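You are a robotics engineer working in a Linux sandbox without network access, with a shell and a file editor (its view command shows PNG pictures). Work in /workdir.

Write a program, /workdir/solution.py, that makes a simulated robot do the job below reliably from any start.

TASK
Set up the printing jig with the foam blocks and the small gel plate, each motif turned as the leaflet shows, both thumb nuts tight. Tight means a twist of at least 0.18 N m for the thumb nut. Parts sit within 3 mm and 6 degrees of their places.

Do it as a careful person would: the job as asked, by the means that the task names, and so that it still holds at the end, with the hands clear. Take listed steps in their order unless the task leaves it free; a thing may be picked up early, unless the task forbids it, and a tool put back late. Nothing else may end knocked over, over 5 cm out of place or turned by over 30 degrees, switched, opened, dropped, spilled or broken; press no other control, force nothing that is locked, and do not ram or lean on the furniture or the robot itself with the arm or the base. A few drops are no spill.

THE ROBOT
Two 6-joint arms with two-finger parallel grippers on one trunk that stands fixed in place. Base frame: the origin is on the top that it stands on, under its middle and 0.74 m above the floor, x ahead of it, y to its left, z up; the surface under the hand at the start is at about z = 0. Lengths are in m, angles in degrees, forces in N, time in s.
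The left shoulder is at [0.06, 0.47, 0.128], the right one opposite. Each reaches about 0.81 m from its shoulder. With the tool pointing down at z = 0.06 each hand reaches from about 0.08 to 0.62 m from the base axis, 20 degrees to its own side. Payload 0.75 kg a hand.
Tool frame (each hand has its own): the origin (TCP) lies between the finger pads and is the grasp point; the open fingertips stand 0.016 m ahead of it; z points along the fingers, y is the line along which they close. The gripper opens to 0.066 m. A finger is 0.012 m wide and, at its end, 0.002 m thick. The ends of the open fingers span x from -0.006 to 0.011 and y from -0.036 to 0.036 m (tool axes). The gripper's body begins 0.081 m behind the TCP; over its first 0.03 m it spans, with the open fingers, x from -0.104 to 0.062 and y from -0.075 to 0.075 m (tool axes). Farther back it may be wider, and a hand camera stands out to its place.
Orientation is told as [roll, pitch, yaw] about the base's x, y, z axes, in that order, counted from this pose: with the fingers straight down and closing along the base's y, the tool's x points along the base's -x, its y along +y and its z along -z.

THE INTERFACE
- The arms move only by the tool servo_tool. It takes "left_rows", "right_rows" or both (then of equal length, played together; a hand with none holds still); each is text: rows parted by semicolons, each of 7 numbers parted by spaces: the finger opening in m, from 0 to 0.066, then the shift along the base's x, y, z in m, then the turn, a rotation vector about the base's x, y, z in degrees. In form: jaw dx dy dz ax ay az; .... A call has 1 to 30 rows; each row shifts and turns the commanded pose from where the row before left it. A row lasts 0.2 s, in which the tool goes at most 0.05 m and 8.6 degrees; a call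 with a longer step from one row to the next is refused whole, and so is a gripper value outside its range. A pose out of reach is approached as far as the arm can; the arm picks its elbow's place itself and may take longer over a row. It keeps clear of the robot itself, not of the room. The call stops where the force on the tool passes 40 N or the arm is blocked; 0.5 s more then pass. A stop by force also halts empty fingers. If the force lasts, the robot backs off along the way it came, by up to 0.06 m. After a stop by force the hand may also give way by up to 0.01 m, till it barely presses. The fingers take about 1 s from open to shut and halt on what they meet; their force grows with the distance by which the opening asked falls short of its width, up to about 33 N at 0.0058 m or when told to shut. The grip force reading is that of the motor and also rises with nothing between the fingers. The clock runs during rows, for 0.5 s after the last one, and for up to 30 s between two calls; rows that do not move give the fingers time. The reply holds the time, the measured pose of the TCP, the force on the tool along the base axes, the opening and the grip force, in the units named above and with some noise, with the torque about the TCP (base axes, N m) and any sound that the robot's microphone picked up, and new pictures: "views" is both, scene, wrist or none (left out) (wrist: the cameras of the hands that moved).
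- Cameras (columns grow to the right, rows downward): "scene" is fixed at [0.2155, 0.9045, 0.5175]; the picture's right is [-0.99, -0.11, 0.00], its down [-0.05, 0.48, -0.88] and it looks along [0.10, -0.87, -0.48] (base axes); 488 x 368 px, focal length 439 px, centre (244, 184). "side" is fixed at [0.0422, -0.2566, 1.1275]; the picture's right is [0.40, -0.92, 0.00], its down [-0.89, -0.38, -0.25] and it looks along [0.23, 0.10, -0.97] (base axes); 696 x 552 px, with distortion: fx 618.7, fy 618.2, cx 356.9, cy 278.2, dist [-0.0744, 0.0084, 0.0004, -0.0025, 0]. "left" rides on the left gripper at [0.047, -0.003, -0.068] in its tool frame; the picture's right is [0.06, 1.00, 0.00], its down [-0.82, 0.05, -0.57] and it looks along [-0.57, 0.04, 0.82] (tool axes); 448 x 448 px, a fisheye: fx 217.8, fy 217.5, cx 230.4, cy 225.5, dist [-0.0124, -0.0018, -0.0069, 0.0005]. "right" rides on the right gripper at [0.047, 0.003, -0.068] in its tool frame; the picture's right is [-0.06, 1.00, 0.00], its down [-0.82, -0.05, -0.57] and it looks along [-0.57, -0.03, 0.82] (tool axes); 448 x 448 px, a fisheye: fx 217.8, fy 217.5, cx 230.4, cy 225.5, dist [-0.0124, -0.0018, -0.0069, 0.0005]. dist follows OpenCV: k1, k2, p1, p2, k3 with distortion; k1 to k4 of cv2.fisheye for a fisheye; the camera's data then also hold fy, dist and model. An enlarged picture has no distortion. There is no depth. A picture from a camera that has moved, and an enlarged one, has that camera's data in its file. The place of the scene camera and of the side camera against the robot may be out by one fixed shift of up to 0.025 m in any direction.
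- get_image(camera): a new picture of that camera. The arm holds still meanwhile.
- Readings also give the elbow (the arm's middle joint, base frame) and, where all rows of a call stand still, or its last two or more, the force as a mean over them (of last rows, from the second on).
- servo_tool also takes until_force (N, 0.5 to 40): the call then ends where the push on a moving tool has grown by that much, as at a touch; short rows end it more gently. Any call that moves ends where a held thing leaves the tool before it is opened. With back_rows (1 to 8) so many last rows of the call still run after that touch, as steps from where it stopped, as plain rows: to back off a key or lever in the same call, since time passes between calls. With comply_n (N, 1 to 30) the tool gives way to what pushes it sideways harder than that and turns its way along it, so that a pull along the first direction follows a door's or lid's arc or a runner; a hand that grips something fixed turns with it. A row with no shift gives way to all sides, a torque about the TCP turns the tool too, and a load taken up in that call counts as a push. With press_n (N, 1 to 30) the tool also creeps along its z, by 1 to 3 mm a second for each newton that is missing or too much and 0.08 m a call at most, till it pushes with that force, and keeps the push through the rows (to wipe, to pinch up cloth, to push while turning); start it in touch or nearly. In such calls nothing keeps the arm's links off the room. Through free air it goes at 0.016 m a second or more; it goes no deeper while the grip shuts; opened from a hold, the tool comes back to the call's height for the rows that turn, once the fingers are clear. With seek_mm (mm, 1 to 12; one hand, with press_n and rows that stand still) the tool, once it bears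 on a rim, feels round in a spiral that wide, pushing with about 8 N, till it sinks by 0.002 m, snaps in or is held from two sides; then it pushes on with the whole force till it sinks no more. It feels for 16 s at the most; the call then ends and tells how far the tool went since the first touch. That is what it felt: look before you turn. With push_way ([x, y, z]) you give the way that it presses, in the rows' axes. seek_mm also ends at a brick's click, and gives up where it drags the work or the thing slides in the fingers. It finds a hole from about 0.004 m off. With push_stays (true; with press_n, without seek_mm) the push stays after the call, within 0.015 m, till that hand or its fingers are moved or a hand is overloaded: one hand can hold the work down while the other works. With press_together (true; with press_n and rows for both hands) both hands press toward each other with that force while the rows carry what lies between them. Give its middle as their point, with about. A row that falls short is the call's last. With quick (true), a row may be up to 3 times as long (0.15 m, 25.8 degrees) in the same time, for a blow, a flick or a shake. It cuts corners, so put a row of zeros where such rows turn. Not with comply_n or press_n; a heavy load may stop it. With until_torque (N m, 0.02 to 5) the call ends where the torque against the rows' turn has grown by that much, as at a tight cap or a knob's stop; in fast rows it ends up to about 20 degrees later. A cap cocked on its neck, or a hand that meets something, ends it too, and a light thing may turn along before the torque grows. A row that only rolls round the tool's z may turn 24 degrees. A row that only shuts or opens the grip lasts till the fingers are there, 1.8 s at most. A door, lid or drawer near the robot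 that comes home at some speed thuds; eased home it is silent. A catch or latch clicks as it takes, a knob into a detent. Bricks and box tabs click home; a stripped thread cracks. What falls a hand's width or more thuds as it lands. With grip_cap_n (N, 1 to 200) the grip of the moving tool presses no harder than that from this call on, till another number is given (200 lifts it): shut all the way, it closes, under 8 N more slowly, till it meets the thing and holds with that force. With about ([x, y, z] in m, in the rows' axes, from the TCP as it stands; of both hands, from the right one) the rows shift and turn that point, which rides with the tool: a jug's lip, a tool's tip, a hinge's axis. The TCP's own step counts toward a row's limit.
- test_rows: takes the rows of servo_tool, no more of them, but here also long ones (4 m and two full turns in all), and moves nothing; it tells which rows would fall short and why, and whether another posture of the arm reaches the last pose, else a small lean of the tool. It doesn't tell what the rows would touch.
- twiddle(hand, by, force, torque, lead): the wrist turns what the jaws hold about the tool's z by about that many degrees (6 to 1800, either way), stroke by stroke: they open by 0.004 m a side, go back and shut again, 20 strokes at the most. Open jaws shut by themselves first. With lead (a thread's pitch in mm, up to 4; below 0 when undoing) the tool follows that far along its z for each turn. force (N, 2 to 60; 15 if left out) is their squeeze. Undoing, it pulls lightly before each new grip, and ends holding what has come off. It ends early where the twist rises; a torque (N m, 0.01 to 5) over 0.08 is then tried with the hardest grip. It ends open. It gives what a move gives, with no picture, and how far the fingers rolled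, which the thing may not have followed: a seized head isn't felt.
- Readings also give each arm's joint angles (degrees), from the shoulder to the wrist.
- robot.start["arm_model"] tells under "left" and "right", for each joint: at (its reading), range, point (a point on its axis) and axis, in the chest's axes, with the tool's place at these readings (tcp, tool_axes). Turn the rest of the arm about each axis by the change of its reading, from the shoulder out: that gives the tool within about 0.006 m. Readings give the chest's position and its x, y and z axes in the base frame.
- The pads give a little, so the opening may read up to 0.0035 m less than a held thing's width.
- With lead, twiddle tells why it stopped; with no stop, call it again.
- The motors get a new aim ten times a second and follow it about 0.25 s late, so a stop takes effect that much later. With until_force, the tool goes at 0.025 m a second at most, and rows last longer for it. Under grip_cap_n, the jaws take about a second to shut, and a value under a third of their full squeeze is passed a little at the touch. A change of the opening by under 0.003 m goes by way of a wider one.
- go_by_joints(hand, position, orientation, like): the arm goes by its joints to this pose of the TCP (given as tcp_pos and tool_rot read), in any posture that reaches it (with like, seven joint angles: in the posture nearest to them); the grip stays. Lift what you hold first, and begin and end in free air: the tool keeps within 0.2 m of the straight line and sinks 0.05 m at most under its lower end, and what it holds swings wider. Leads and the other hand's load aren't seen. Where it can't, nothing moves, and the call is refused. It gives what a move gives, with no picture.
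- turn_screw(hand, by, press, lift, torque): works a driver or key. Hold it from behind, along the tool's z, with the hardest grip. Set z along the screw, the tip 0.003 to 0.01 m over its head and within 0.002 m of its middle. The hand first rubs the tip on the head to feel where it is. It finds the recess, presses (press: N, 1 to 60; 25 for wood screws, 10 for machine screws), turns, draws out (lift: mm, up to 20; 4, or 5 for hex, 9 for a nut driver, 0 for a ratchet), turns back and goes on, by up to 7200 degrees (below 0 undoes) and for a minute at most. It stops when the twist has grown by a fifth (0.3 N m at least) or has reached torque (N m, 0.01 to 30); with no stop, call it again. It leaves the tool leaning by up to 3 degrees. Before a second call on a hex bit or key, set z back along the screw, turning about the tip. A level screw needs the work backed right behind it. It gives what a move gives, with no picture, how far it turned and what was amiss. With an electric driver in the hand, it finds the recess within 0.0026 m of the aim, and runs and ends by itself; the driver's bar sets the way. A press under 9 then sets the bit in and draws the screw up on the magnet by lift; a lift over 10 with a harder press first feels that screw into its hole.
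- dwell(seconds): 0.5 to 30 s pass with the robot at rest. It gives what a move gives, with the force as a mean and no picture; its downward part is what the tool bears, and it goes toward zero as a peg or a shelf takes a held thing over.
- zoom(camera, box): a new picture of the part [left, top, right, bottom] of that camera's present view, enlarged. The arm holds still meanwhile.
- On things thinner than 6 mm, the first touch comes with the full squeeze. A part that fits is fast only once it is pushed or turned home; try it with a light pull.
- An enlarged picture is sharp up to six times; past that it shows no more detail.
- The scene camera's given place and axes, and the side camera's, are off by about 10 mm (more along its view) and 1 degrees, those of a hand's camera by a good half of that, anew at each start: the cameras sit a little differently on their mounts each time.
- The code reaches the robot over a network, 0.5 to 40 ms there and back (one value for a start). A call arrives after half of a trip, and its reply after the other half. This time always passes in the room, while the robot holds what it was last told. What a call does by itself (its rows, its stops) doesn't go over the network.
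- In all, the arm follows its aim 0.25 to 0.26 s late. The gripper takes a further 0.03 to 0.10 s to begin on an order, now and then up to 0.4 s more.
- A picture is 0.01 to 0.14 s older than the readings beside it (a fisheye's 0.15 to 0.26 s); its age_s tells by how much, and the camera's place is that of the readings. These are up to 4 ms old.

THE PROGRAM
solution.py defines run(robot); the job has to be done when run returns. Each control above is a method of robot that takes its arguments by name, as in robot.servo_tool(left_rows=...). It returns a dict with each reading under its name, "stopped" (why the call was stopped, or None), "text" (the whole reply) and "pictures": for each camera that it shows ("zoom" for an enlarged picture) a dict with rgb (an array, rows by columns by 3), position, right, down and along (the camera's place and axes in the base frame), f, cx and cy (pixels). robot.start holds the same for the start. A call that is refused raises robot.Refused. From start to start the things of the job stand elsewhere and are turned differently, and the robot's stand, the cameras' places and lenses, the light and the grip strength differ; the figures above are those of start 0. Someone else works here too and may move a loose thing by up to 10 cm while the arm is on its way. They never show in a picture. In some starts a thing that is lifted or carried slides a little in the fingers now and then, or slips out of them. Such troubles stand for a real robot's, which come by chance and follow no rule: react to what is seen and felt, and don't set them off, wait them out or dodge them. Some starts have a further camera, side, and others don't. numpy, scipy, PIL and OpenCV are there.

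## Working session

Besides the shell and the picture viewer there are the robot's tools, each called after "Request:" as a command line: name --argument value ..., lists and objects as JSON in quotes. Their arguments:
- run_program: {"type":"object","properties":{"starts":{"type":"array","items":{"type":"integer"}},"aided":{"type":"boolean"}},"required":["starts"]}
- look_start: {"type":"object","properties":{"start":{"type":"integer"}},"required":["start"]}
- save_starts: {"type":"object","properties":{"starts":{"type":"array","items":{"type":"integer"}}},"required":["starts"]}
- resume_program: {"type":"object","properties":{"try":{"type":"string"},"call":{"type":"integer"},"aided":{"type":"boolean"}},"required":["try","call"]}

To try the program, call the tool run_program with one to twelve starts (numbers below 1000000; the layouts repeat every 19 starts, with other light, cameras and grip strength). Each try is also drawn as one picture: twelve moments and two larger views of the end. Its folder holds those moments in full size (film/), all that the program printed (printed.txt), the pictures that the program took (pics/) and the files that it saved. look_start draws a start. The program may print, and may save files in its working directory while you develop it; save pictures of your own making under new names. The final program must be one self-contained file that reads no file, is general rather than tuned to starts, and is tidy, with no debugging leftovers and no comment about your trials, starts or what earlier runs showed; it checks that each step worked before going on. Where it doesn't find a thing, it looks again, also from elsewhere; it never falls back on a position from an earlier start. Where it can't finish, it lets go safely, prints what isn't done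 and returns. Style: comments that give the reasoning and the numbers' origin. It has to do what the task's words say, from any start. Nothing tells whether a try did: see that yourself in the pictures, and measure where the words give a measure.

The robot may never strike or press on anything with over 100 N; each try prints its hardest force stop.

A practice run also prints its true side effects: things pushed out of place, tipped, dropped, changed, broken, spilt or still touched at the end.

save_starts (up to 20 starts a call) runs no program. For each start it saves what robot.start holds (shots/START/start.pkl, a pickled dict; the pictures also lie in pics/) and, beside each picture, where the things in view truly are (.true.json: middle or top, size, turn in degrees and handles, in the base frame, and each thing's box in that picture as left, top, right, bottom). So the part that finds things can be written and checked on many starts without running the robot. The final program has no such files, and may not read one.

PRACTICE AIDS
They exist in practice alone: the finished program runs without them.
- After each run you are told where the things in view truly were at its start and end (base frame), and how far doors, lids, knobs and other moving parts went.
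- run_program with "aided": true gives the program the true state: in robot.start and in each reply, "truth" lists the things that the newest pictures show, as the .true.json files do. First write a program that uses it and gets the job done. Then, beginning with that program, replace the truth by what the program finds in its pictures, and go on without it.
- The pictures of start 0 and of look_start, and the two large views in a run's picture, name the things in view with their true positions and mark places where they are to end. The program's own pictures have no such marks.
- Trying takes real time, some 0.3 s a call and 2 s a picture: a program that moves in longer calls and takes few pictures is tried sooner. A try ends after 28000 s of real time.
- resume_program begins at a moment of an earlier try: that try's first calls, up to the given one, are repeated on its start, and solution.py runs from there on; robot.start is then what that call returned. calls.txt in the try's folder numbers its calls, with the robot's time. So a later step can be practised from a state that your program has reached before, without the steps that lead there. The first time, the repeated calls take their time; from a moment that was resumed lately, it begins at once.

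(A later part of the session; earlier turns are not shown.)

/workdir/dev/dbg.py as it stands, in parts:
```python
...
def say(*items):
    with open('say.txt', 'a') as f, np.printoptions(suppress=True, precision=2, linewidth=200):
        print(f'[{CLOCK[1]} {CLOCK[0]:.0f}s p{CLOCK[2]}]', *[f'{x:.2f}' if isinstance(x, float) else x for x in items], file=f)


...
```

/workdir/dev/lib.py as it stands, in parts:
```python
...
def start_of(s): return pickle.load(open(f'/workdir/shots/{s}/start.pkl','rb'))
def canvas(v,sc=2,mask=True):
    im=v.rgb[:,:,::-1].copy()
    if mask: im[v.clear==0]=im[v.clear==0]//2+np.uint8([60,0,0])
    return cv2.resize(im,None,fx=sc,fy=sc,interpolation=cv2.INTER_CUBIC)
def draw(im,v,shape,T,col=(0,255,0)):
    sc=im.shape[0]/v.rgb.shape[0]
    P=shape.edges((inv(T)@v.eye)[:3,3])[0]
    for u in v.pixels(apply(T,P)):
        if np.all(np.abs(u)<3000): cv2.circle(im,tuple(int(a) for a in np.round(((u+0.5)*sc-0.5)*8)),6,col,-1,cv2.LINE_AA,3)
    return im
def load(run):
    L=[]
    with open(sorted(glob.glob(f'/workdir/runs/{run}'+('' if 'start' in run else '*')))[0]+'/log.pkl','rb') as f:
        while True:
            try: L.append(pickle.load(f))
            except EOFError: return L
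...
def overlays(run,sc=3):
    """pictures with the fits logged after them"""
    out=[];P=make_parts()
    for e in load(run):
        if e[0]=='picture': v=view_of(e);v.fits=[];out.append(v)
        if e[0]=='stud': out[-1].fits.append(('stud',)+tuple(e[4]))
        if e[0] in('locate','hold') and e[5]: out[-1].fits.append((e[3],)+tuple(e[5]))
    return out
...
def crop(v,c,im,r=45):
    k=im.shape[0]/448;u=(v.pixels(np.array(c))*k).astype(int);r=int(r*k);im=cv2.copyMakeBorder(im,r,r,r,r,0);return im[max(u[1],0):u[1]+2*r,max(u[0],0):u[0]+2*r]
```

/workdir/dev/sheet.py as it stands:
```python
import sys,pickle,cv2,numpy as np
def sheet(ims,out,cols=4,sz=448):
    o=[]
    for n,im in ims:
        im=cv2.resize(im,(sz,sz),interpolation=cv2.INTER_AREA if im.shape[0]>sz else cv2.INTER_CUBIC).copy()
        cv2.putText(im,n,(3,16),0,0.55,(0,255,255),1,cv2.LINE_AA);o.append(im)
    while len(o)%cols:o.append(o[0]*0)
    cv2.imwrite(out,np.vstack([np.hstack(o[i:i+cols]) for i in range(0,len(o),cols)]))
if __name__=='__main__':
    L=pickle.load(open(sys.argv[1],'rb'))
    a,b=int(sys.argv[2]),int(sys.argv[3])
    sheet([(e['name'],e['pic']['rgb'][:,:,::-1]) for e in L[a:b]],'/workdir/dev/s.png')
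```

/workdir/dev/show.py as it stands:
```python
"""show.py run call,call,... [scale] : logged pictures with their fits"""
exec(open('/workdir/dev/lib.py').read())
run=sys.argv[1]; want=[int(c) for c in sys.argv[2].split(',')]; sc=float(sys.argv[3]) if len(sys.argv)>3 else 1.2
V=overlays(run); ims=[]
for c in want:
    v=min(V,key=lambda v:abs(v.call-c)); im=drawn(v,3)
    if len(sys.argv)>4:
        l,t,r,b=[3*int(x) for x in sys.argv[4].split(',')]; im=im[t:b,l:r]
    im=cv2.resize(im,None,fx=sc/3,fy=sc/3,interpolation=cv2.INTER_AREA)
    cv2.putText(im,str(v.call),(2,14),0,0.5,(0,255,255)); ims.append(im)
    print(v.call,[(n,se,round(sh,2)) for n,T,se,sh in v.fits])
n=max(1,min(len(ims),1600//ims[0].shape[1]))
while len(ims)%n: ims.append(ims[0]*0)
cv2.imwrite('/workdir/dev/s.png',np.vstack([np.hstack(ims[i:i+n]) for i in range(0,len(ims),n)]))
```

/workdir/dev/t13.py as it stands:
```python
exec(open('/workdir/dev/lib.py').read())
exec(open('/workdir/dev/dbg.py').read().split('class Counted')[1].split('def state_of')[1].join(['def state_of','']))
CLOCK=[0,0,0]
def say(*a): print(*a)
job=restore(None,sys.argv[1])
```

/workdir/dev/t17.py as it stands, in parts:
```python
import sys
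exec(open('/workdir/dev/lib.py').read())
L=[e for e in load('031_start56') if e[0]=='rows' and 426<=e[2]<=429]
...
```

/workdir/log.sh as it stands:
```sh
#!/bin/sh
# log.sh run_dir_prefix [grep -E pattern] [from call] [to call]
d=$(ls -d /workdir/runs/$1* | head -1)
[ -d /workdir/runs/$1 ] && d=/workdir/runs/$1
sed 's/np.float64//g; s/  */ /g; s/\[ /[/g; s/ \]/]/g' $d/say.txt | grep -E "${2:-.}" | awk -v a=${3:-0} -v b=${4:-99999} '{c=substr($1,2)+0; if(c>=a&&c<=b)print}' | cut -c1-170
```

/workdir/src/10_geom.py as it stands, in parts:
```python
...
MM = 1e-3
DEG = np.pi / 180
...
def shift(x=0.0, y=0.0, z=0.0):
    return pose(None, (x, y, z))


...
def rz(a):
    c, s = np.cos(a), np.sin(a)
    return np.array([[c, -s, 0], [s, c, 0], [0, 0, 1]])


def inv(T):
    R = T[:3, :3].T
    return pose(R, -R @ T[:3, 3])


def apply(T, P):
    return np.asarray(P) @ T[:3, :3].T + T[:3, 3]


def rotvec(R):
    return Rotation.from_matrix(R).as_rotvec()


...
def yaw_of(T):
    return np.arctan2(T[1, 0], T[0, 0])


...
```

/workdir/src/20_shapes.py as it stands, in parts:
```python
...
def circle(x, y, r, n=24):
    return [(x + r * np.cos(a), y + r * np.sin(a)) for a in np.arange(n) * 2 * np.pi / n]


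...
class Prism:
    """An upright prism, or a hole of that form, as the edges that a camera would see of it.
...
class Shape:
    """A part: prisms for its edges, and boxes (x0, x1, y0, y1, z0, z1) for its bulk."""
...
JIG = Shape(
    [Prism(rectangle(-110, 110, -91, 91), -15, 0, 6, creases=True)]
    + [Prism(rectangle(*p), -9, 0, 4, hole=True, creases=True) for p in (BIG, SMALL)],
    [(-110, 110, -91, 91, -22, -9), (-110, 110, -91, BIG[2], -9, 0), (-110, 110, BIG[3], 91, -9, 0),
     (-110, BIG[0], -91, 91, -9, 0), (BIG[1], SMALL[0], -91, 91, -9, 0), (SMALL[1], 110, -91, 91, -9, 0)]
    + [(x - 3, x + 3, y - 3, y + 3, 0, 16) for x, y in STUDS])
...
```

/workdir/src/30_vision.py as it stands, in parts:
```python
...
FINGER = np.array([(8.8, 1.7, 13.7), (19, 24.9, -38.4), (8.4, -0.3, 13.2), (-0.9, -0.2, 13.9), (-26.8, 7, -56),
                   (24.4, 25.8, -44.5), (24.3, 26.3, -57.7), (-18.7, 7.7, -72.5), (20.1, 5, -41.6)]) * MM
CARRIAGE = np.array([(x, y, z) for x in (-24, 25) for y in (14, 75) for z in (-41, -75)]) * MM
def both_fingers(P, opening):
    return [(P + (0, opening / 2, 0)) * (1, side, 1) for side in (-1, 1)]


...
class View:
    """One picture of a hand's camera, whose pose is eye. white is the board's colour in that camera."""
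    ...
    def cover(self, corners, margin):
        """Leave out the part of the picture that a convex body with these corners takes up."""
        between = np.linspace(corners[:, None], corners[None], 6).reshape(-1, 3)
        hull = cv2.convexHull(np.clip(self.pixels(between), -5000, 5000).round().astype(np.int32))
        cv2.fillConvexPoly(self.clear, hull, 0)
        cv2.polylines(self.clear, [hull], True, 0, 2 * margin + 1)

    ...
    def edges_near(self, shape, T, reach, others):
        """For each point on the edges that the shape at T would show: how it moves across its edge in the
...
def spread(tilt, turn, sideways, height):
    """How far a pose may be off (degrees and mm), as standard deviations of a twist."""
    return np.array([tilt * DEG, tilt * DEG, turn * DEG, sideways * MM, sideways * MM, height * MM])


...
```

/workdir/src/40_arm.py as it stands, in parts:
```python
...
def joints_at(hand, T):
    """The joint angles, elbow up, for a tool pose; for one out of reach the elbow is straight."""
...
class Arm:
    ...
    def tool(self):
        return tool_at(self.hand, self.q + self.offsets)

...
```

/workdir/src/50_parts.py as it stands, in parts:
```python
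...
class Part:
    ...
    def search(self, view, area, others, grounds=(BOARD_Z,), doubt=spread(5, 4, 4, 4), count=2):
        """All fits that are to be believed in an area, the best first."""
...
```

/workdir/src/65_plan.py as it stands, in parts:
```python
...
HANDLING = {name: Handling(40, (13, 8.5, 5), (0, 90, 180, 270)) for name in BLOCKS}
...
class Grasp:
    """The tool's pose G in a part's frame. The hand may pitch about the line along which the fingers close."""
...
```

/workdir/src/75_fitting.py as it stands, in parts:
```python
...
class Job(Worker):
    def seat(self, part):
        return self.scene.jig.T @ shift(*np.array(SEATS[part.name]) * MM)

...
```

```bash
cd /workdir && ./log.sh 031_start55 . 255 400 | grep -v '  at ' | cut -c1-150 | head -70
```

```text
[256 538s p63] hold frame 148 0.83 [-0.11 0.05 0.] [0.08 -0.01 0.11] tip in part [1.57 70.33 2.42] w 13.60
[258 540s p64] hold frame 149 0.82 [0.04 0.03 0.] [0.04 -0.01 -0.09] tip in part [1.54 70.34 2.46] w 13.60
[260 545s p64] at [0. 0. 26.] -> [-0.07 2.21 23.37] [-0. -0.48 -0.07] drop 0.00
[261 546s p64] at [0. 0. 19.] -> [-1.01 0.3 18.28] [0.07 -0.08 -0.12] drop 0.00
[262 548s p64] at [0. 0. 8.] -> [-1.31 0.02 16.49] [0.16 0.63 -0.17] drop 0.00
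[263 550s p64] at [0. 0. -6.] -> [-0.21 -0.21 9.88] [0.24 0.83 -0.22] drop 0.00
[263 550s p64] wiggle 9.88
[264 553s p64] wiggle 10.31
[265 557s p64] wiggle 10.50
[268 564s p65] hold frame 141 0.27 [0.02 -4.88 2.53] [2.87 1.27 0.88] tip in part [1.85 69.06 1.54] w 14.70
[270 566s p66] hold frame 142 0.23 [0.35 -3.96 0.39] [2.42 3.17 1.15] tip in part [-0.12 65.89 0.01] w 16.30
[272 568s p67] hold frame 142 0.25 [0.08 -1.9 0.51] [0.83 -1.3 1.] tip in part [-0.38 67.2 -1.06] w 18.90
[272 568s p67] doubt jig 83 0.69
[274 573s p67] at [0. 0. 26.] -> [0.47 -23.05 25.86] [-0.99 0.28 1.35] drop 0.00
[275 576s p67] at [0. 0. 19.] -> [-0.1 -22.67 25.84] [-0.97 0.58 1.65] drop 0.00
[276 578s p67] at [0. 0. 8.] -> [-1.13 -22.61 20.14] [-1.04 1.18 1.76] drop 0.00
[277 581s p67] at [0. 0. -6.] -> [-1.49 -22.76 19.93] [-1.01 2.08 1.78] drop 0.00
[277 581s p67] wiggle 19.93
[278 585s p67] wiggle 21.75
[279 588s p67] wiggle 23.64
[282 593s p68] hold frame 134 0.83 [-0.08 2.07 -2.31] [-1.24 -3.1 -4.92] tip in part [-2.12 70.26 3.93] w 13.50
[282 593s p68] doubt jig 127 0.22
[284 596s p69] doubt jig 328 0.14
[286 598s p70] doubt jig 448 0.12
[289 605s p71] hold frame 134 0.83 [-0.2 0.13 -0.4] [-0.29 0.01 -0.13] tip in part [-2.33 70.23 4.3] w 13.10
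[294 614s p72] spot jig 1 (array([223.3 , 17.58, 27.26]), -114, 1, (0.82))
[294 614s p72] SETBACK the jig was not where it had been
[294 614s p72] plan frame ('right', 180, 10, 14) 44.86 True
[296 619s p73] seen frame [-0.02 -0.06 0.26] [2.51 -1.82 0.24] tilt 4.01 z 16.01 0.03
[299 624s p73] grip [0.35 0.87 -0.68] width 13.10
[301 629s p74] hold frame 146 0.82 [-0.13 1.51 0.16] [0.6 -0.32 0.57] tip in part [2.09 70.31 4.58] w 13.10
[302 632s p74] at [0. 0. 26.] -> [-0.47 -0.63 24.68] [0.14 -0.03 0.1] drop 0.00
[303 634s p74] at [0. 0. 19.] -> [-1.98 -0.04 24.31] [0.14 0.37 0.11] drop 0.00
[304 635s p74] at [0. 0. 8.] -> [-2.16 -0.21 16.84] [0.04 0.57 -0.] drop 0.00
[305 638s p74] at [0. 0. -6.] -> [-2.41 -0.16 16.71] [0.03 1.57 0.02] drop 0.00
[305 638s p74] wiggle 16.71
[306 641s p74] wiggle 16.54
[307 645s p74] wiggle 13.39
[310 650s p75] hold frame 154 0.82 [-0.08 5.11 -0.13] [-0.61 -0.02 0.64] tip in part [2.19 70.33 4.25] w 13.10
[312 653s p76] hold frame 154 0.83 [-0.05 0. 0.] [0.07 0.01 0.08] tip in part [2.12 70.31 4.23] w 13.10
[314 656s p77] hold frame 154 0.82 [0. 0.03 0.] [-0.04 -0.01 -0.05] tip in part [2.16 70.32 4.28] w 13.10
[315 660s p77] at [0. 0. 26.] -> [-1.39 0.76 27.4] [0.04 0.4 -0.01] drop 0.00
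[316 661s p77] at [0. 0. 19.] -> [-0.32 0.68 22.98] [0.04 0.3 0.1] drop 0.00
[317 663s p77] at [0. 0. 8.] -> [-0.42 0.75 22.39] [0.13 0.61 0.04] drop 0.00
[318 665s p77] at [0. 0. -6.] -> [-1.33 1.09 21.84] [0.21 1.81 -0.31] drop 0.00
[318 665s p77] wiggle 21.84
[319 669s p77] wiggle 17.89
[320 672s p77] wiggle 14.85
[323 678s p78] hold frame 172 0.82 [-0.04 5.22 -0.18] [-0.77 0.05 -4.37] tip in part [1.9 70.28 8.91] w 13.10
[323 678s p78] SETBACK the right arm has no clear way to [0.254 0.013 0.085]
[326 689s p79] hold frame 171 0.83 [0. -0.86 -0.64] [-0.52 0.08 -0.02] tip in part [1.78 70.22 8.9] w 13.10
[329 694s p79] plan frame ('right', 180, 10, 14) 67.75 True
[331 697s p80] seen frame [0.01 0.01 0.] [-2.31 0.59 -0.19] tilt 4.02 z 15.99 0.03
[334 702s p80] grip [-0.9 -0.56 0.21] width 13.20
[336 706s p81] hold frame 142 0.82 [-0.37 1.76 -0.13] [-0.15 -0.33 0.74] tip in part [1.45 70.31 3.6] w 13.20
[337 710s p81] at [0. 0. 26.] -> [0.47 0.55 23.41] [0.11 -0.18 0.03] drop 0.00
[338 711s p81] at [0. 0. 19.] -> [-0.21 0.94 17.5] [0.2 -0.28 0.06] drop 0.00
[339 713s p81] at [0. 0. 8.] -> [-0.25 0.72 16.85] [0.1 0.32 -0.05] drop 0.00
[340 715s p81] at [0. 0. -6.] -> [-0.69 0.79 16.61] [0.18 1.63 -0.1] drop 0.00
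[340 715s p81] wiggle 16.61
[341 718s p81] wiggle 14.87
[342 722s p81] wiggle 9.84
[345 728s p82] hold frame 150 0.82 [0.04 4.81 -0.14] [-0.48 -0.03 0.71] tip in part [1.52 70.35 2.99] w 13.20
[347 730s p83] hold frame 150 0.81 [-0.04 -0.02 0.01] [0.02 0. 0.06] tip in part [1.51 70.34 2.97] w 13.20
[349 733s p84] hold frame 150 0.80 [-0. 0.03 0.01] [0.03 0.01 -0.06] tip in part [1.49 70.33 3.03] w 13.20
[350 737s p84] at [0. 0. 26.] -> [0.09 1.61 19.68] [0.01 -0.29 -0.35] drop 0.00
[351 738s p84] at [0. 0. 19.] -> [-0.8 1.26 17.49] [0.1 0.01 -0.31] drop 0.00
[352 739s p84] at [0. 0. 8.] -> [-1.18 1.49 16.41] [0.19 1.01 -0.26] drop 0.00
[353 741s p84] at [0. 0. -6.] -> [-1.23 1.6 16.32] [0.19 1.41 -0.15] drop 0.00
[353 741s p84] wiggle 16.32
```

```bash
cd /workdir && ./log.sh 031_start51 'spot boat'; sed -n '116,118p' runs/031_start51/calls.txt | cut -c1-100; cat dev/t16.py; python3 - <<'E'
import glob,re
for d in sorted(glob.glob('runs/029_start*')+glob.glob('runs/031_start*')):
    L=open(d+'/say.txt').read().replace('np.float64','').splitlines()
    o='';on=False
    for l in L:
        if 'plan frame' in l: on=True;o+=' P'+l.split('(')[1].split(')')[0].replace("'","").replace(' ','')[0:14].replace('right','r').replace('left','l')
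        if 'plan nut' in l or 'plan righting' in l: on=False
        if not on: continue
        m=re.search(r'at \[ *0\. +0\. +(-6|8)\.\] -> \[(.*?)\] \[(.*?)\]',l)
        if m and m[1]=='8': v=[float(x) for x in m[2].split()];o+=f' |({v[0]:.1f},{v[1]:.1f}) {v[2]:.0f}'
        if m and m[1]=='-6': v=[float(x) for x in m[2].split()];o+=f' {v[2]:.0f}'
        m=re.search(r'wiggle ([\d.]+)',l)
        if m: o+=f' w{float(m[1]):.0f}'
        if 'PLACED' in l: o+=' PL'
        if 'SETBACK' in l: o+=' SB'
    print(d[5:],o[:260])
E
```

```text
[46 107s p22] spot boat 1 (array([193.76, 365.92, 24.88]), -175, 0, (0.86))
116 265.8 s servo_tool
117 274.4 s servo_tool
118 275.4 s servo_tool
import sys
exec(open('/workdir/dev/t13.py').read())
L=load(sys.argv[2]);a,b=int(sys.argv[3]),int(sys.argv[4])
for e in L:
    if e[0]=='rows' and a<=e[2]<=b:
        cmd,tool=e[5],e[6];arm=job.arms[e[3]=='right']
        q=joints_at(e[3],tool)-arm.offsets; c=joints_at(e[3],cmd); sag,play=sag_and_play(e[3],q)
        print(e[2],e[3][0],e[4],'q',(q/DEG).round(0),'xyz',(tool[:3,3]/MM).round(0),'c-t',((cmd-tool)[:3,3]/MM).round(0),'w',round(e[7]/MM,1))
029_start20  Pr,0,10,14 |(-0.4,-0.5) 7 1 PL
029_start22  Pr,180,30,1 |(-0.1,3.9) 15 13 w13 w14 w14 |(1.4,3.0) 15 13 w13 w15 w14 |(1.3,3.6) 15 14 w14 w15 w12 |(0.7,2.7) 14 13 w13 w14 w13 PL Pl,180,20,14 |(2.4,-1.4) 17 17 w17 w12 w8 |(0.8,-2.5) 17 17 w17 w13 w8 |(3.0,-1.4) 17 18 w18 w14 w10 |(3.4,-1.8) 22 20 w20 w17 
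029_start23 
029_start25  Pr,0,10,14 |(-0.1,0.8) 7 0 PL
029_start27  Pr,0,0,14 |(-0.3,-0.8) 9 1 PL
029_start28  Pr,0,0,14 |(0.2,0.9) 8 1 PL
029_start30  Pr,0,0,14 SB Pr,0,0,14 |(-0.8,-0.7) 6 1 PL
029_start31  Pr,180,20,1 |(-0.6,-0.2) 6 -1 PL
029_start32  Pr,180,-10, SB Pr,180,-10, SB Pr,180,-10, SB Pr,180,-10, SB Pr,180,-10, SB Pr,180,-10, SB Pr,180,-10, SB Pr,180,-10, SB Pr,180,-10, SB
029_start34  Pr,0,10,14 |(1.1,-0.3) 6 1 PL
029_start36  Pr,180,10,1 |(0.7,-0.8) 6 1 PL
029_start37  Pr,0,10,14 |(0.2,0.3) 8 0 PL
031_start38  Pr,180,0,14 |(-1.4,-0.4) 8 0 PL
031_start41 
031_start42  Pr,0,0,14 |(1.8,-0.4) 17 13 w13 w14 w6 PL
031_start43  Pr,0,10,14 |(-0.2,-0.5) 7 1 PL
031_start47  Pr,0,0,14 |(0.1,1.7) 8 1 PL
031_start48  Pr,0,10,14 |(0.6,0.6) 7 1 PL
031_start50  Pr,180,20,1 |(0.8,1.5) 14 13 w13 w14 w5 PL
031_start51  Pr,180,-10, SB SB SB SB SB SB SB SB SB SB
031_start52  Pr,180,-40, |(-0.2,1.1) 11 -0 PL
031_start54  Pr,0,10,14 |(-0.6,-0.4) 8 1 PL
031_start55  Pr,180,10,1 |(-0.1,0.8) 17 17 w17 w14 w10 |(-2.3,0.9) 17 16 w16 w16 w11 SB Pr,180,10,1 |(-0.4,0.4) 16 9 w9 w10 w9 |(-1.3,0.0) 16 10 w10 w10 w10 |(-1.1,-22.6) 20 20 w20 w22 w24 SB Pr,180,10,1 |(-2.2,-0.2) 17 17 w17 w17 w13 |(-0.4,0.8) 22 22 w22 w18 w15 SB Pr,1
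031_start56  Pr,0,10,14 |(-3.2,1.0) 17 15 w15 w16 w9 PL
```

```bash
cd /workdir && ./log.sh 031_start55 . 195 256 | cut -c1-140 | grep -v 'at \[0. 0. \(26\|19\)' | head -34; ./log.sh 031_start55 . 353 380 | cut -c1-140 | head -20; python3 dev/show.py 031_start55 258,314,347 1.15
```

```text
[195 420s p52] poke [58.5 -56. 6.] -> [60.53 -55.94 11.52]
[198 425s p52] poke [58.5 34. 6.] -> [58.95 33.72 11.82]
[199 426s p52] plan frame ('right', 180, 10, 14) 3.27 True
[202 433s p53] seen frame [0. 0.32 -0.06] [1.21 -0.06 0.63] tilt 3.98 z 16.03 0.03
[204 437s p53] settle [0.97 0.09 2.15]
[205 438s p53] settle [0.84 -0.04 1.65]
[207 440s p53] grip [0.39 0.27 0.32] width 13.20
[209 444s p54] hold frame 146 0.83 [-0.37 1.91 -0.] [0.28 -0.37 0.65] tip in part [2.73 70.34 3.97] w 13.20
[212 451s p54] at [0. 0. 8.] -> [-0.11 0.77 17.15] [-0.06 0.73 -0.05] drop 0.00
[213 453s p54] at [0. 0. -6.] -> [-0.51 0.73 16.88] [0.12 1.44 -0.18] drop 0.00
[213 453s p54] wiggle 16.88
[214 457s p54] wiggle 13.92
[215 460s p54] wiggle 10.13
[218 465s p55] hold frame 156 0.83 [0.08 4.93 -0.29] [-0.85 0.03 0.64] tip in part [2.93 70.33 3.51] w 13.20
[220 467s p56] hold frame 156 0.82 [0. -0. 0.01] [0.02 0.01 -0.03] tip in part [2.92 70.33 3.54] w 13.20
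[222 469s p57] hold frame 155 0.82 [0.02 0.06 0.] [0.07 -0. -0.04] tip in part [2.85 70.33 3.56] w 13.20
[226 476s p57] at [0. 0. 8.] -> [-2.27 0.92 16.6] [0.13 0.72 -0.28] drop 0.00
[227 479s p57] at [0. 0. -6.] -> [-2.28 1. 16.3] [0.4 1.43 -0.27] drop 0.00
[227 479s p57] wiggle 16.30
[228 482s p57] wiggle 16.40
[229 486s p57] wiggle 11.45
[232 492s p58] hold frame 161 0.81 [0.61 5.71 1.4] [1.4 0.08 -0.27] tip in part [2.81 70.23 3.29] w 13.30
[232 492s p58] SETBACK the right arm has no clear way to [0.261 0.008 0.079]
[235 500s p59] hold frame 163 0.82 [-0.19 -0.2 -0.61] [-0.64 0.07 0.19] tip in part [2.71 70.19 3.32] w 12.90
[238 504s p59] plan frame ('right', 180, 10, 14) 28.01 True
[240 506s p60] seen frame [0.03 0.1 -0.38] [-2.75 2.24 -0.27] tilt 4.08 z 15.97 0.03
[243 511s p60] grip [-0.34 -0.39 0.67] width 13.60
[245 516s p61] hold frame 144 0.82 [-0.2 1.52 -0.07] [0.27 -0.38 0.64] tip in part [1.84 70.38 3.18] w 13.60
[248 522s p61] at [0. 0. 8.] -> [-0.36 0.44 16.19] [0.05 0.23 -0.16] drop 0.00
[249 524s p61] at [0. 0. -6.] -> [1.1 0.72 9.4] [0.05 0.63 -0.14] drop 0.00
[249 524s p61] wiggle 9.40
[250 528s p61] wiggle 9.50
[251 531s p61] wiggle 9.07
[254 536s p62] hold frame 149 0.81 [0.02 4.83 -0.04] [-0.06 0.05 0.91] tip in part [1.65 70.32 2.39] w 13.60
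[353 741s p84] at [0. 0. -6.] -> [-1.23 1.6 16.32] [0.19 1.41 -0.15] drop 0.00
[353 741s p84] wiggle 16.32
[354 745s p84] wiggle 11.28
[355 748s p84] wiggle 9.82
[358 754s p85] hold frame 165 0.82 [1.16 5.58 3.88] [5.08 0.45 -1.7] tip in part [0.76 70.06 3.18] w 14.00
[358 754s p85] SETBACK the right arm has no clear way to [0.253 0.015 0.079]
[361 762s p86] hold frame 193 0.83 [-0.68 0.53 -3.49] [-4.15 -0.04 -1.98] tip in part [0.59 70.21 6.02] w 13.10
[364 767s p86] plan frame ('right', 180, 10, 14) 84.22 True
[366 769s p87] seen frame [-0. 0.15 0.12] [4.7 -8.34 -0.14] tilt 4.16 z 15.46 0.03
[368 773s p87] settle [-1.14 1.43 0.25]
[370 775s p87] grip [0.76 1.56 0.61] width 13.00
[372 780s p88] hold frame 140 0.82 [-0.29 -0.29 0.13] [0.83 -0.36 0.8] tip in part [2.59 70.34 3.27] w 13.00
[373 784s p88] at [0. 0. 26.] -> [0.06 -3.03 23.63] [0.21 -0.25 -0.15] drop 0.00
[374 785s p88] at [0. 0. 19.] -> [-0.05 -2.71 17.84] [0.21 -0.15 -0.14] drop 0.00
[375 786s p88] at [0. 0. 8.] -> [-0.52 -2.74 10.61] [0.03 0.35 0.04] drop 0.00
[376 788s p88] at [0. 0. -6.] -> [-0.78 -2.44 9.87] [-0.07 0.95 0.03] drop 0.00
[376 788s p88] wiggle 9.87
[377 792s p88] wiggle 6.91
258 [('frame', 149, np.float64(0.82)), ('jig', 79, np.float64(0.8))]
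314 [('frame', 154, np.float64(0.82)), ('jig', 55, np.float64(0.8))]
347 [('frame', 150, np.float64(0.81)), ('jig', 66, np.float64(0.79))]
```

View /workdir/dev/s.png

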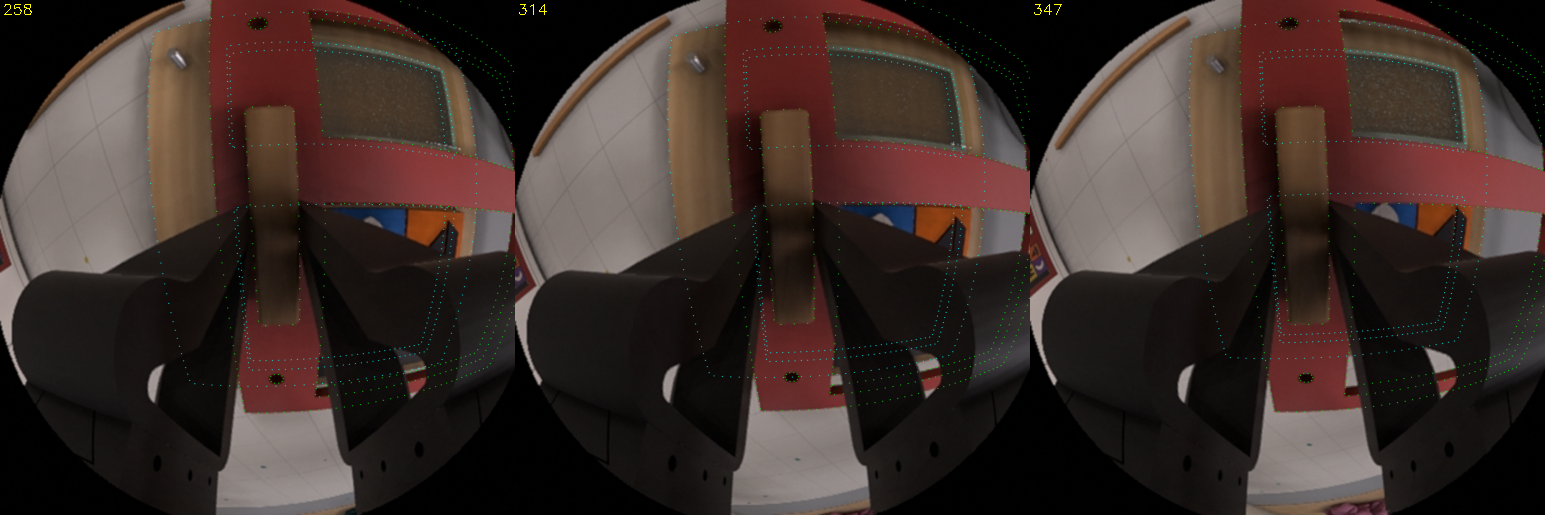

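```bash
cd /workdir && cat > dev/t20.py <<'E'
exec(open('/workdir/dev/lib.py').read())
ST=Shape([Prism(circle(80*s,72,3,20),0,16,1,uprights=True) for s in(-1,1)],[(0,0,0,0,-50,-49)])
ims=[]
for run in sys.argv[1:]:
    V=[v for v in overlays(run) if {'frame','jig'}<={f[0] for f in v.fits}]
    V=[v for v in V if v.arm.width<.02]
    for v in V[:2]+V[2:][-1:]:
        J=[f for f in v.fits if f[0]=='jig'][0];T=J[1]
        im=canvas(v,6,False);draw(im,v,ST,T,(0,255,0));draw(im,v,JIG,T,(255,255,0))
        c=min((apply(T,(x*MM,.072,.008)) for x in(-80,80)),key=lambda p:apply(inv(v.arm.tool),p)[0])
        im=cv2.resize(crop(v,c,im,22),(200,200));cv2.putText(im,f'{run[9:]} {v.call} {J[2]}',(2,14),0,.5,(0,255,255));ims.append(im)
        print(run,v.call,J[2],(T[:3,3]/MM).round(1),round(yaw_of(T)/DEG,2),(rotvec(rz(-yaw_of(T))@T[:3,:3])/DEG).round(1))
while len(ims)%8: ims.append(ims[0]*0)
cv2.imwrite('/workdir/dev/s.png',np.vstack([np.hstack(ims[i:i+8]) for i in range(0,len(ims),8)]))
E
python3 dev/t20.py 029_start22 031_start55 031_start56 031_start42 031_start50 031_start43 031_start47 031_start48 031_start52 031_start54 031_start38 029_start25
```

```text
029_start22 235 157 [380.2 -62.   27.6] -14.8 [ 0.1  0.1 -0. ]
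029_start22 244 121 [380.4 -62.6  27.3] -14.75 [ 0.3  0.  -0. ]
029_start22 325 97 [380.  -62.   27.2] -15.21 [-0.2 -0.  -0. ]
031_start55 209 53 [228.4  10.6  28.3] -108.54 [-0.3 -0.2 -0. ]
031_start55 218 54 [228.3  11.2  28.1] -108.56 [-0.1 -0.2 -0. ]
031_start55 372 50 [223.2  19.4  28.6] -114.26 [-0.  -0.3 -0. ]
031_start56 212 435 [359.4 -52.3  27.6] -91.24 [-0.3 -0.5 -0. ]
031_start42 237 441 [231.  -42.1  27.6] 79.44 [-0.4  0.7  0. ]
031_start50 189 75 [243.4  11.3  27.7] 6.86 [ 0.2  0.  -0. ]
031_start43 216 491 [356.9 -47.8  27.2] -90.07 [ 0.2 -0.3  0. ]
031_start47 241 447 [216.1 -69.9  26.9] -16.72 [-0.2  0.3  0. ]
031_start48 199 467 [360.  -49.1  27. ] -90.36 [ 0.1 -0.1  0. ]
031_start52 207 264 [378.6  -2.1  27.3] -70.31 [-0.7  0.   0. ]
031_start54 203 444 [365.9 -48.1  26.5] -89.49 [ 0.1  0.1 -0. ]
031_start38 278 119 [ 293.6 -103.3   27.6] -177.51 [ 0.5 -0.4  0. ]
031_start38 280 146 [ 292.6 -103.3   27.7] -177.67 [ 0.4 -0.3  0. ]
029_start25 203 482 [362.4 -49.4  27.7] -89.87 [-0.1  0.2  0. ]
```

View /workdir/dev/s.png

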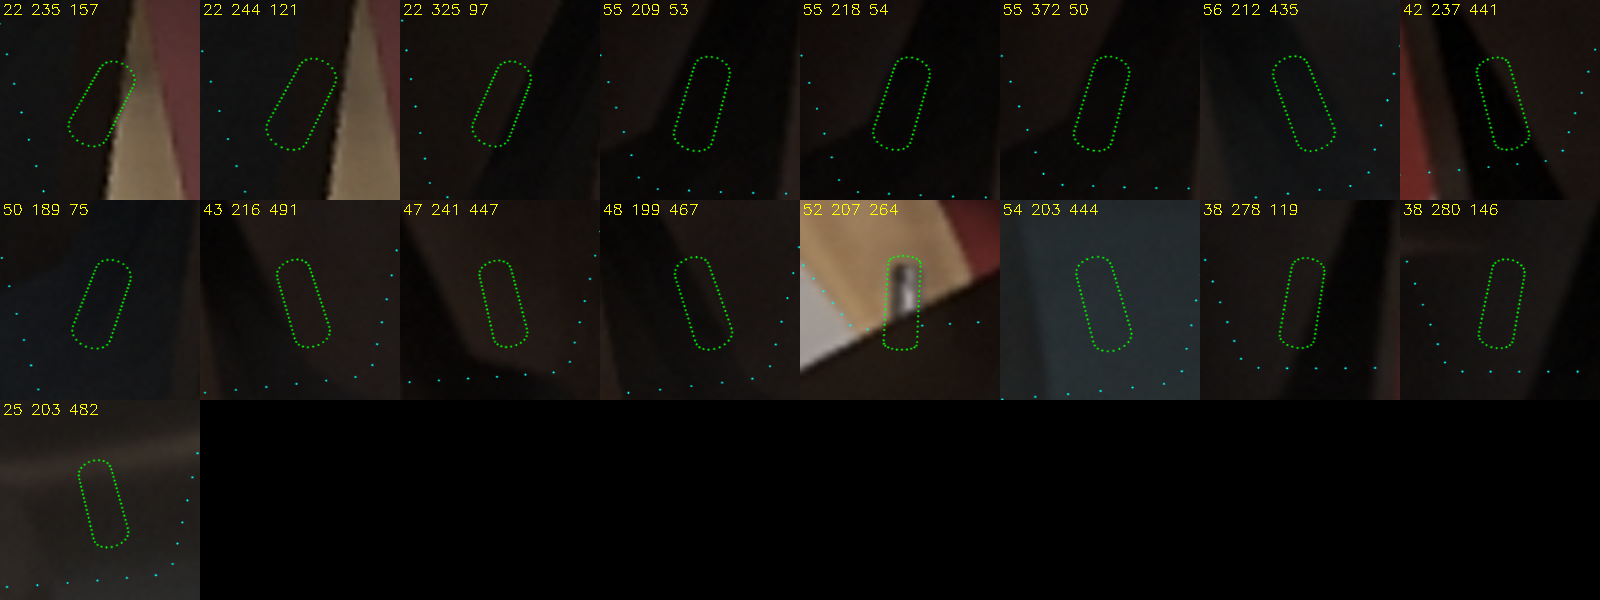

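```bash
cd /workdir && sed -i 's/c=min((apply/c=max((apply/; s/key=lambda p:apply(inv(v.arm.tool),p)\[0\])/key=lambda p:-apply(inv(v.arm.tool),p)[0])/' dev/t20.py && python3 - <<'E'
s=open('/workdir/dev/t20.py').read()
print(s.split('\n')[9])
E
sed -i 's/key=lambda p:-apply(inv(v.arm.tool),p)\[0\])/key=lambda p:-v.pixels(p)[1])/' dev/t20.py; python3 dev/t20.py 029_start22 031_start55 031_start56 031_start42 031_start50 031_start43 031_start47 031_start48 031_start52 031_start54 031_start38 >/dev/null
cat > dev/t21.py <<'E'
import sys,glob
sys.argv=['',glob.glob('/workdir/runs/031_start55/state_8*')[0]]
exec(open('/workdir/dev/t13.py').read())
sc=job.scene;p=sc.parts['frame'];arm=job.arms[1];pic=start_of(0)['pictures']['right'];J=sc.jig
for turn in(0,180):
  for pitch in(-30,0,30):
    g=Grasp(sc,arm,p,HANDLING['frame'],turn,pitch,14);o=[]
    for dx,dy,dz in [(0,-40,26),(0,-80,26),(-40,-40,26),(40,-40,26),(-40,-80,26),(40,-80,26),(-70,-40,26),(-70,-70,26),(0,-60,45),(-50,-60,45),(0,40,26),(0,0,26)]:
        T=job.seat(p)@shift(dx*MM,dy*MM,dz*MM);tool=T@g.G
        v=View(pic,tool@arm.mount,np.ones(3))
        for part in both_fingers(FINGER,.013)+both_fingers(CARRIAGE,.013): v.cover(apply(tool,part),2)
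        Jm=v.edges_near(J.shape,J.T@shift(0,0,0),2,[(p.shape,T)])[0]
        C=np.linalg.inv(Jm.T@Jm/1.5**2+np.diag(spread(.7,1,2.5,1.5)**-2.))
        s=max(np.sqrt(np.linalg.eigvalsh(A@C@A.T)[-1]) for A in [np.c_[np.cross(np.eye(3),[x,.072,.016]).T,np.eye(3)][:2] for x in(-.08,.08)])
        o.append(f'{len(Jm):3d}/{s/MM:.2f}')
    print(turn,pitch,' '.join(o))
E
python3 dev/t21.py
```

```text
        c=max((apply(T,(x*MM,.072,.008)) for x in(-80,80)),key=lambda p:-apply(inv(v.arm.tool),p)[0])
0 -30 266/0.42 244/0.24 325/0.48  97/0.63 307/0.24 107/0.37 232/0.43 262/0.33 225/0.62 303/0.61 201/0.71 305/0.44
0 0 410/0.41 366/0.22 385/0.41 285/0.45 340/0.24 295/0.25 240/0.48 253/0.30 390/0.35 322/0.40 416/0.41 527/0.28
0 30 456/0.45 396/0.32 239/0.62 459/0.43 205/0.52 427/0.34 120/0.97  94/0.82 390/0.45 160/0.71 629/0.35 674/0.29
180 -30 182/0.87 176/0.68 193/0.51 135/0.77 268/0.32 111/0.52 129/0.71 205/0.32 110/1.03 156/0.69 352/0.68 295/1.39
180 0 157/0.58 183/0.28 195/0.52 104/1.20 238/0.25 129/0.53 271/0.45 321/0.23 160/0.43 210/0.34 209/0.57 229/0.55
180 30  49/1.33  98/1.00 120/0.66  38/1.70 179/0.40  54/1.07 254/0.41 317/0.25  88/0.92 156/0.47 102/0.79  79/1.51
```

View /workdir/dev/s.png

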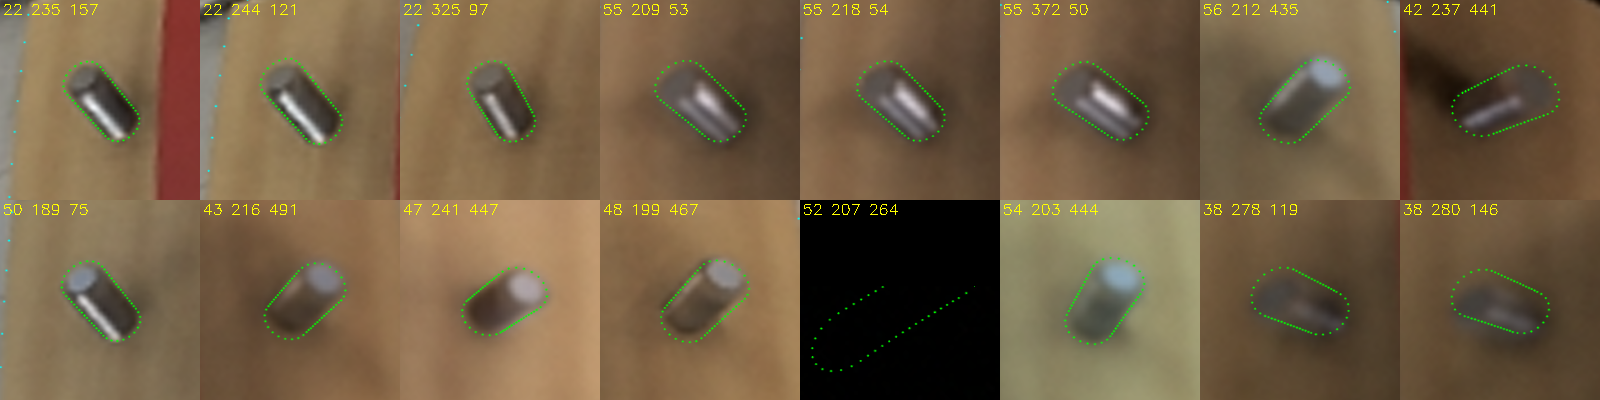

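```bash
cd /workdir && for d in runs/029_start* runs/031_start*; do r=${d#runs/}; ./log.sh $r 'PLACED frame|at \[0. 0. -6' | grep -B1 'PLACED frame' | tail -2 | sed 's/^[^]]*] //; s/at \[0. 0. -6.\] -> //; s/drop 0.00//' | tr '\n' ' ' | sed "s/^/$r /"; echo; done | grep PLACED; ./log.sh 031_start55 . 376 384 | cut -c1-140; ./log.sh 029_start22 . 232 256 | cut -c1-140
```

```text
029_start20 [-0.69 -0.84 1.04] [0.06 0.43 0.08]  PLACED frame [-0. 0.19 1.42] [0.17 -0.05 0.02] 
029_start22 [5.66 -3.54 20.05] [-1.22 -2.53 -0.24]  PLACED frame [1.79 -0.62 1.12] [-0.04 0.31 0.27] 
029_start25 [-1.33 1.74 0.08] [0.31 0.21 -0.39]  PLACED frame [0.05 0.45 0.35] [0.09 0.1 -0.37] 
029_start27 [0.01 -1.47 0.59] [-0.24 -0.15 0.07]  PLACED frame [-0.06 0.22 0.27] [-0.12 0.14 0.06] 
029_start28 [0.2 1.25 1.13] [0.23 -0.11 0.14]  PLACED frame [-0.14 0.36 1.07] [0.3 0.31 -0.07] 
029_start30 [-0.5 -0.62 0.76] [-0.03 -0.15 0.06]  PLACED frame [-1.07 -0.64 0.28] [0.11 0.01 -0.11] 
029_start31 [0.17 0.82 -0.63] [0.22 -0.5 0.07]  PLACED frame [-1. 0.08 0.] [0.18 -0.02 0.] 
029_start34 [-0.26 0.03 1.34] [-0.02 0.31 0.08]  PLACED frame [-1.23 0.36 0.97] [0.03 -0.09 -0.11] 
029_start36 [0.76 -0.54 1.18] [-0.04 0.13 0.02]  PLACED frame [-1.05 -0.16 1.55] [0.12 0.3 0.25] 
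029_start37 [-0.43 0.74 0.5] [0.2 0.47 -0.04]  PLACED frame [0.33 -1.07 0.42] [0.15 0.79 0.09] 
031_start38 [-2.37 -0.99 0.48] [-0.25 0.26 0.16]  PLACED frame [-1.69 -0.95 1.23] [-0.56 0.31 0.59] 
031_start42 [3.78 0.88 12.72] [0.03 -1.7 0.01]  PLACED frame [0.73 -0.74 0.06] [0.08 -0.49 0.] 
031_start43 [-0.06 -0.26 0.56] [0.09 0.16 0.08]  PLACED frame [0.05 0.49 0.86] [-0.21 0.48 -0.01] 
031_start47 [-0.45 2.06 1.05] [0.76 0.03 -0.03]  PLACED frame [-0.54 1.27 1.32] [0.1 0.37 -0.37] 
031_start48 [0.48 0.98 0.69] [0.36 0.24 0.04]  PLACED frame [-0.6 -0.06 1.38] [-0.05 0.16 -0.17] 
031_start50 [1.86 3.38 13.26] [1.46 -1.24 0.04]  PLACED frame [0.4 1.09 -0.] [-0.18 0.17 -0.03] 
031_start52 [-1.11 1.21 -0.1] [0.01 0.76 0.13]  PLACED frame [-0.06 -0.15 0.28] [0.35 0.07 0.08] 
031_start54 [-1.21 0.57 1.13] [0.04 0.48 -0.12]  PLACED frame [0.19 0.83 1.8] [-0.29 0.23 -0.09] 
031_start55 [-0.78 -2.44 9.87] [-0.07 0.95 0.03]  PLACED frame [0.83 0.24 0.24] [-0.04 0.36 0.41] 
031_start56 [-5.32 2.91 14.98] [1.28 1.5 -0.34]  PLACED frame [0.03 -0.39 0.9] [0.42 0.58 0.2] 
[376 788s p88] at [0. 0. -6.] -> [-0.78 -2.44 9.87] [-0.07 0.95 0.03] drop 0.00
[376 788s p88] wiggle 9.87
[377 792s p88] wiggle 6.91
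[381 798s p89] PLACED frame [0.83 0.24 0.24] [-0.04 0.36 0.41]
[381 798s p89] plan nut ('right', 90, 0, 8) 3.50 True
[383 802s p90] doubt nut 44 0.78
[383 802s p90] seen nut [0.95 0.16 0.02] [-0.6 0.79 1.42] tilt 0.00 z 22.58 0.04
[233 488s p56] grip [0.39 -1.57 0.03] width 13.40
[235 492s p57] hold frame 234 0.81 [-0.1 -0.24 0.21] [1.28 -0.73 1.87] tip in part [6.42 70.7 4.33] w 13.40
[236 495s p57] at [0. 0. 26.] -> [-0.7 0.7 24.58] [-0.07 -0. -0.01] drop 0.00
[237 496s p57] at [0. 0. 19.] -> [-0.85 2.09 19.75] [-0.01 0.21 0.25] drop 0.00
[238 498s p57] at [0. 0. 8.] -> [-0.05 3.86 14.52] [0.37 -0.17 0.38] drop 0.00
[239 500s p57] at [0. 0. -6.] -> [1.84 5.73 12.77] [1.5 -1.21 0.54] drop 0.00
[239 500s p57] wiggle 12.77
[240 504s p57] wiggle 14.21
[241 507s p57] wiggle 14.30
[244 512s p58] hold frame 233 0.80 [0.1 -0.22 -0.24] [-0.2 0.05 0.25] tip in part [6.35 70.69 3.93] w 13.30
[246 514s p59] hold frame 232 0.80 [-0.05 -0.14 -0.01] [-0.08 0.01 -0.16] tip in part [6.43 70.67 4.14] w 13.30
[247 518s p59] at [0. 0. 26.] -> [0.61 0.29 26.74] [0.11 -0. -0.14] drop 0.00
[248 519s p59] at [0. 0. 19.] -> [0.93 1.98 20.78] [0.45 0.03 0.19] drop 0.00
[249 521s p59] at [0. 0. 8.] -> [1.37 2.96 14.72] [0.6 -0.67 0.38] drop 0.00
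[250 523s p59] at [0. 0. -6.] -> [2.49 5.73 13.34] [1.61 -1.31 0.46] drop 0.00
[250 523s p59] wiggle 13.34
[251 526s p59] wiggle 14.65
[252 530s p59] wiggle 14.13
[255 535s p60] hold frame 229 0.81 [-0.2 0.2 -0.14] [-0.29 -0.12 0.72] tip in part [6.53 70.8 3.69] w 13.30
[256 538s p60] at [0. 0. 26.] -> [-0.02 0.43 27.55] [0.07 -0.12 -0.09] drop 0.00
```

```bash
cd /workdir && python3 dev/t16.py $(ls runs/031_start51/state_4*) 031_start51 113 126; python3 - <<'E'
exec(open('/workdir/dev/lib.py').read())
m=start_of(0)['arm_model']['left']
print([ (j['range']) for j in (m['joints'] if isinstance(m,dict) and 'joints' in m else [])] or m)
E
for r in runs/031_start* runs/029_start*; do grep -H 'fell short' $r/say.txt | grep STOPPED | cut -c1-90; done
```

```text
113 l 13 q [-41. -27. 149.   4.  58.  45.] xyz [194. 362.  66.] c-t [ 7.  5. -0.] w 66.1
115 l 4 q [-40. -24. 150.   4.  54.  46.] xyz [197. 364.  52.] c-t [ 5.  3. -1.] w 53.6
116 l 5 q [-40. -21. 152.   4.  50.  46.] xyz [197. 363.  37.] c-t [ 4.  2. -4.] w 53.6
117 l 32 q [ -39.  -28.  150.    4.   58. -132.] xyz [192. 371.  64.] c-t [13.  2.  6.] w 65.7
118 l 32 q [ -39.  -28.  150.    4.   58. -133.] xyz [192. 371.  64.] c-t [12.  2.  6.] w 65.7
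120 l 4 q [ -39.  -28.  151.    4.   57. -133.] xyz [193. 371.  59.] c-t [ 8.  3. -8.] w 53.7
121 l 32 q [-49. -21. 146.  12.  62.  33.] xyz [193. 362.  63.] c-t [11.  0.  5.] w 65.7
122 l 32 q [-49. -21. 146.  12.  62.  33.] xyz [193. 363.  62.] c-t [11.  0.  6.] w 65.7
124 l 4 q [-48. -17. 146.  12.  60.  35.] xyz [196. 364.  50.] c-t [8. 1. 2.] w 54.4
125 l 5 q [-47. -14. 148.  12.  55.  34.] xyz [196. 363.  33.] c-t [7. 1. 1.] w 54.4
126 l 3 q [-47. -14. 148.  12.  55.  34.] xyz [197. 363.  33.] c-t [ 9. -1.  3.] w 38.8
{'at': [56.17, 42.93, 0.0, 25.73, 0.16, 112.8, 55.72], 'range': [[-175.0, 175.0], [-104.0, 70.0], [0.0, 0.0], [2.0, 178.0], [-175.0, 175.0], [-105.0, 126.0], [-175.0, 175.0]], 'point': [[0.06, 0.47, -0.048], [0.06, 0.47, 0.0], [0.06, 0.47, 0.0], [0.198, 0.264, 0.1791], [0.3017, 0.1093, 0.2519], [0.3536, 0.0319, 0.2883], [0.3519, 0.034, 0.1835]], 'axis': [[0.0, 0.0, -1.0], [0.8307, 0.5567, 0.0], [0.0, 0.0, 0.0], [0.8307, 0.5567, 0.0], [-0.5186, 0.7738, -0.3638], [0.8313, 0.5559, -0.0026], [0.0163, -0.0198, 0.9997]], 'slides': [False, False, False, False, False, False, False], 'tcp': [0.3504, 0.0358, 0.0886], 'tool_axes': [[-0.9998, 0.0079, 0.0157], [0.0082, 0.9998, 0.0196], [-0.0155, 0.0198, -0.9997]]}
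runs/031_start51/say.txt:[116 266s p35] STOPPED the left arm fell short
runs/031_start51/say.txt:[120 276s p36] STOPPED the left arm fell short
```

```bash
cd /workdir && python3 - <<'E'
exec(open('/workdir/dev/lib.py').read())
for d in sorted(glob.glob('runs/031_start*')+glob.glob('runs/029_start*')):
    L=load(d[5:]);best=max(((joints_at(e[3],e[6])[2]/DEG,e) for e in L if e[0]=='rows'),key=lambda x:x[0])
    if best[0]>140: print(d[5:],best[1][2],best[1][3],(joints_at(best[1][3],best[1][6])/DEG).round(),(best[1][6][:3,3]/MM).round())
E
```

```text
029_start20 172 left [ 33. -10. 147. -28.  52. -55.] [260. 511.  30.]
029_start23 4 left [-97.   3. 141. 119.  43. -64.] [133.  69.  98.]
029_start25 378 right [  5. -11. 145.  -0.  47.   5.] [ 277. -450.   28.]
029_start27 141 left [-64. -15. 153.  47.  33.  85.] [235. 291.  35.]
029_start28 133 left [-24. -12. 144.   2.  41.  -6.] [287. 373.  37.]
029_start30 215 right [  5. -11. 144.   0.  47.   5.] [ 280. -449.   30.]
029_start31 53 left [ -27.  -17.  149.   -3.   48. -100.] [226. 375.  32.]
029_start32 113 left [-38. -22. 153.   0.  49.  46.] [196. 364.  33.]
029_start34 162 left [-46. -15. 150.  27.  31. 119.] [264. 326.  33.]
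029_start36 133 left [-17. -20. 151.  -1.  50. -31.] [231. 412.  36.]
029_start37 398 right [ 17. -16. 149.   0.  48.  17.] [ 245. -414.   30.]
031_start38 231 left [-13. -20. 151.  22.  20. 136.] [341. 434.  63.]
031_start42 4 left [-97.   4. 141. 118.  43. -63.] [133.  68.  96.]
031_start43 212 right [ 64. -15. 149. -14.  53. -35.] [ 173. -325.   32.]
031_start47 126 left [-23. -13. 144.   0.  40.  -3.] [289. 374.  38.]
031_start48 210 right [ 33. -17. 149.   0.  48.  32.] [ 220. -366.   31.]
031_start50 51 left [ -28.  -18.  149.   -2.   48. -101.] [226. 375.  33.]
031_start51 116 left [-38. -22. 152.  -0.  50.  47.] [197. 363.  37.]
031_start52 218 right [ 21. -21. 154.  -6.  38.  25.] [ 252. -411.   30.]
031_start54 419 right [ 60.  -7. 140. -51.  39.  98.] [ 296. -260.   64.]
031_start55 140 left [ -17.  -24.  153.   -1.   49. -121.] [224. 415.  38.]
031_start56 228 right [ 17. -16. 149.  -0.  48.  17.] [ 247. -414.   30.]
```

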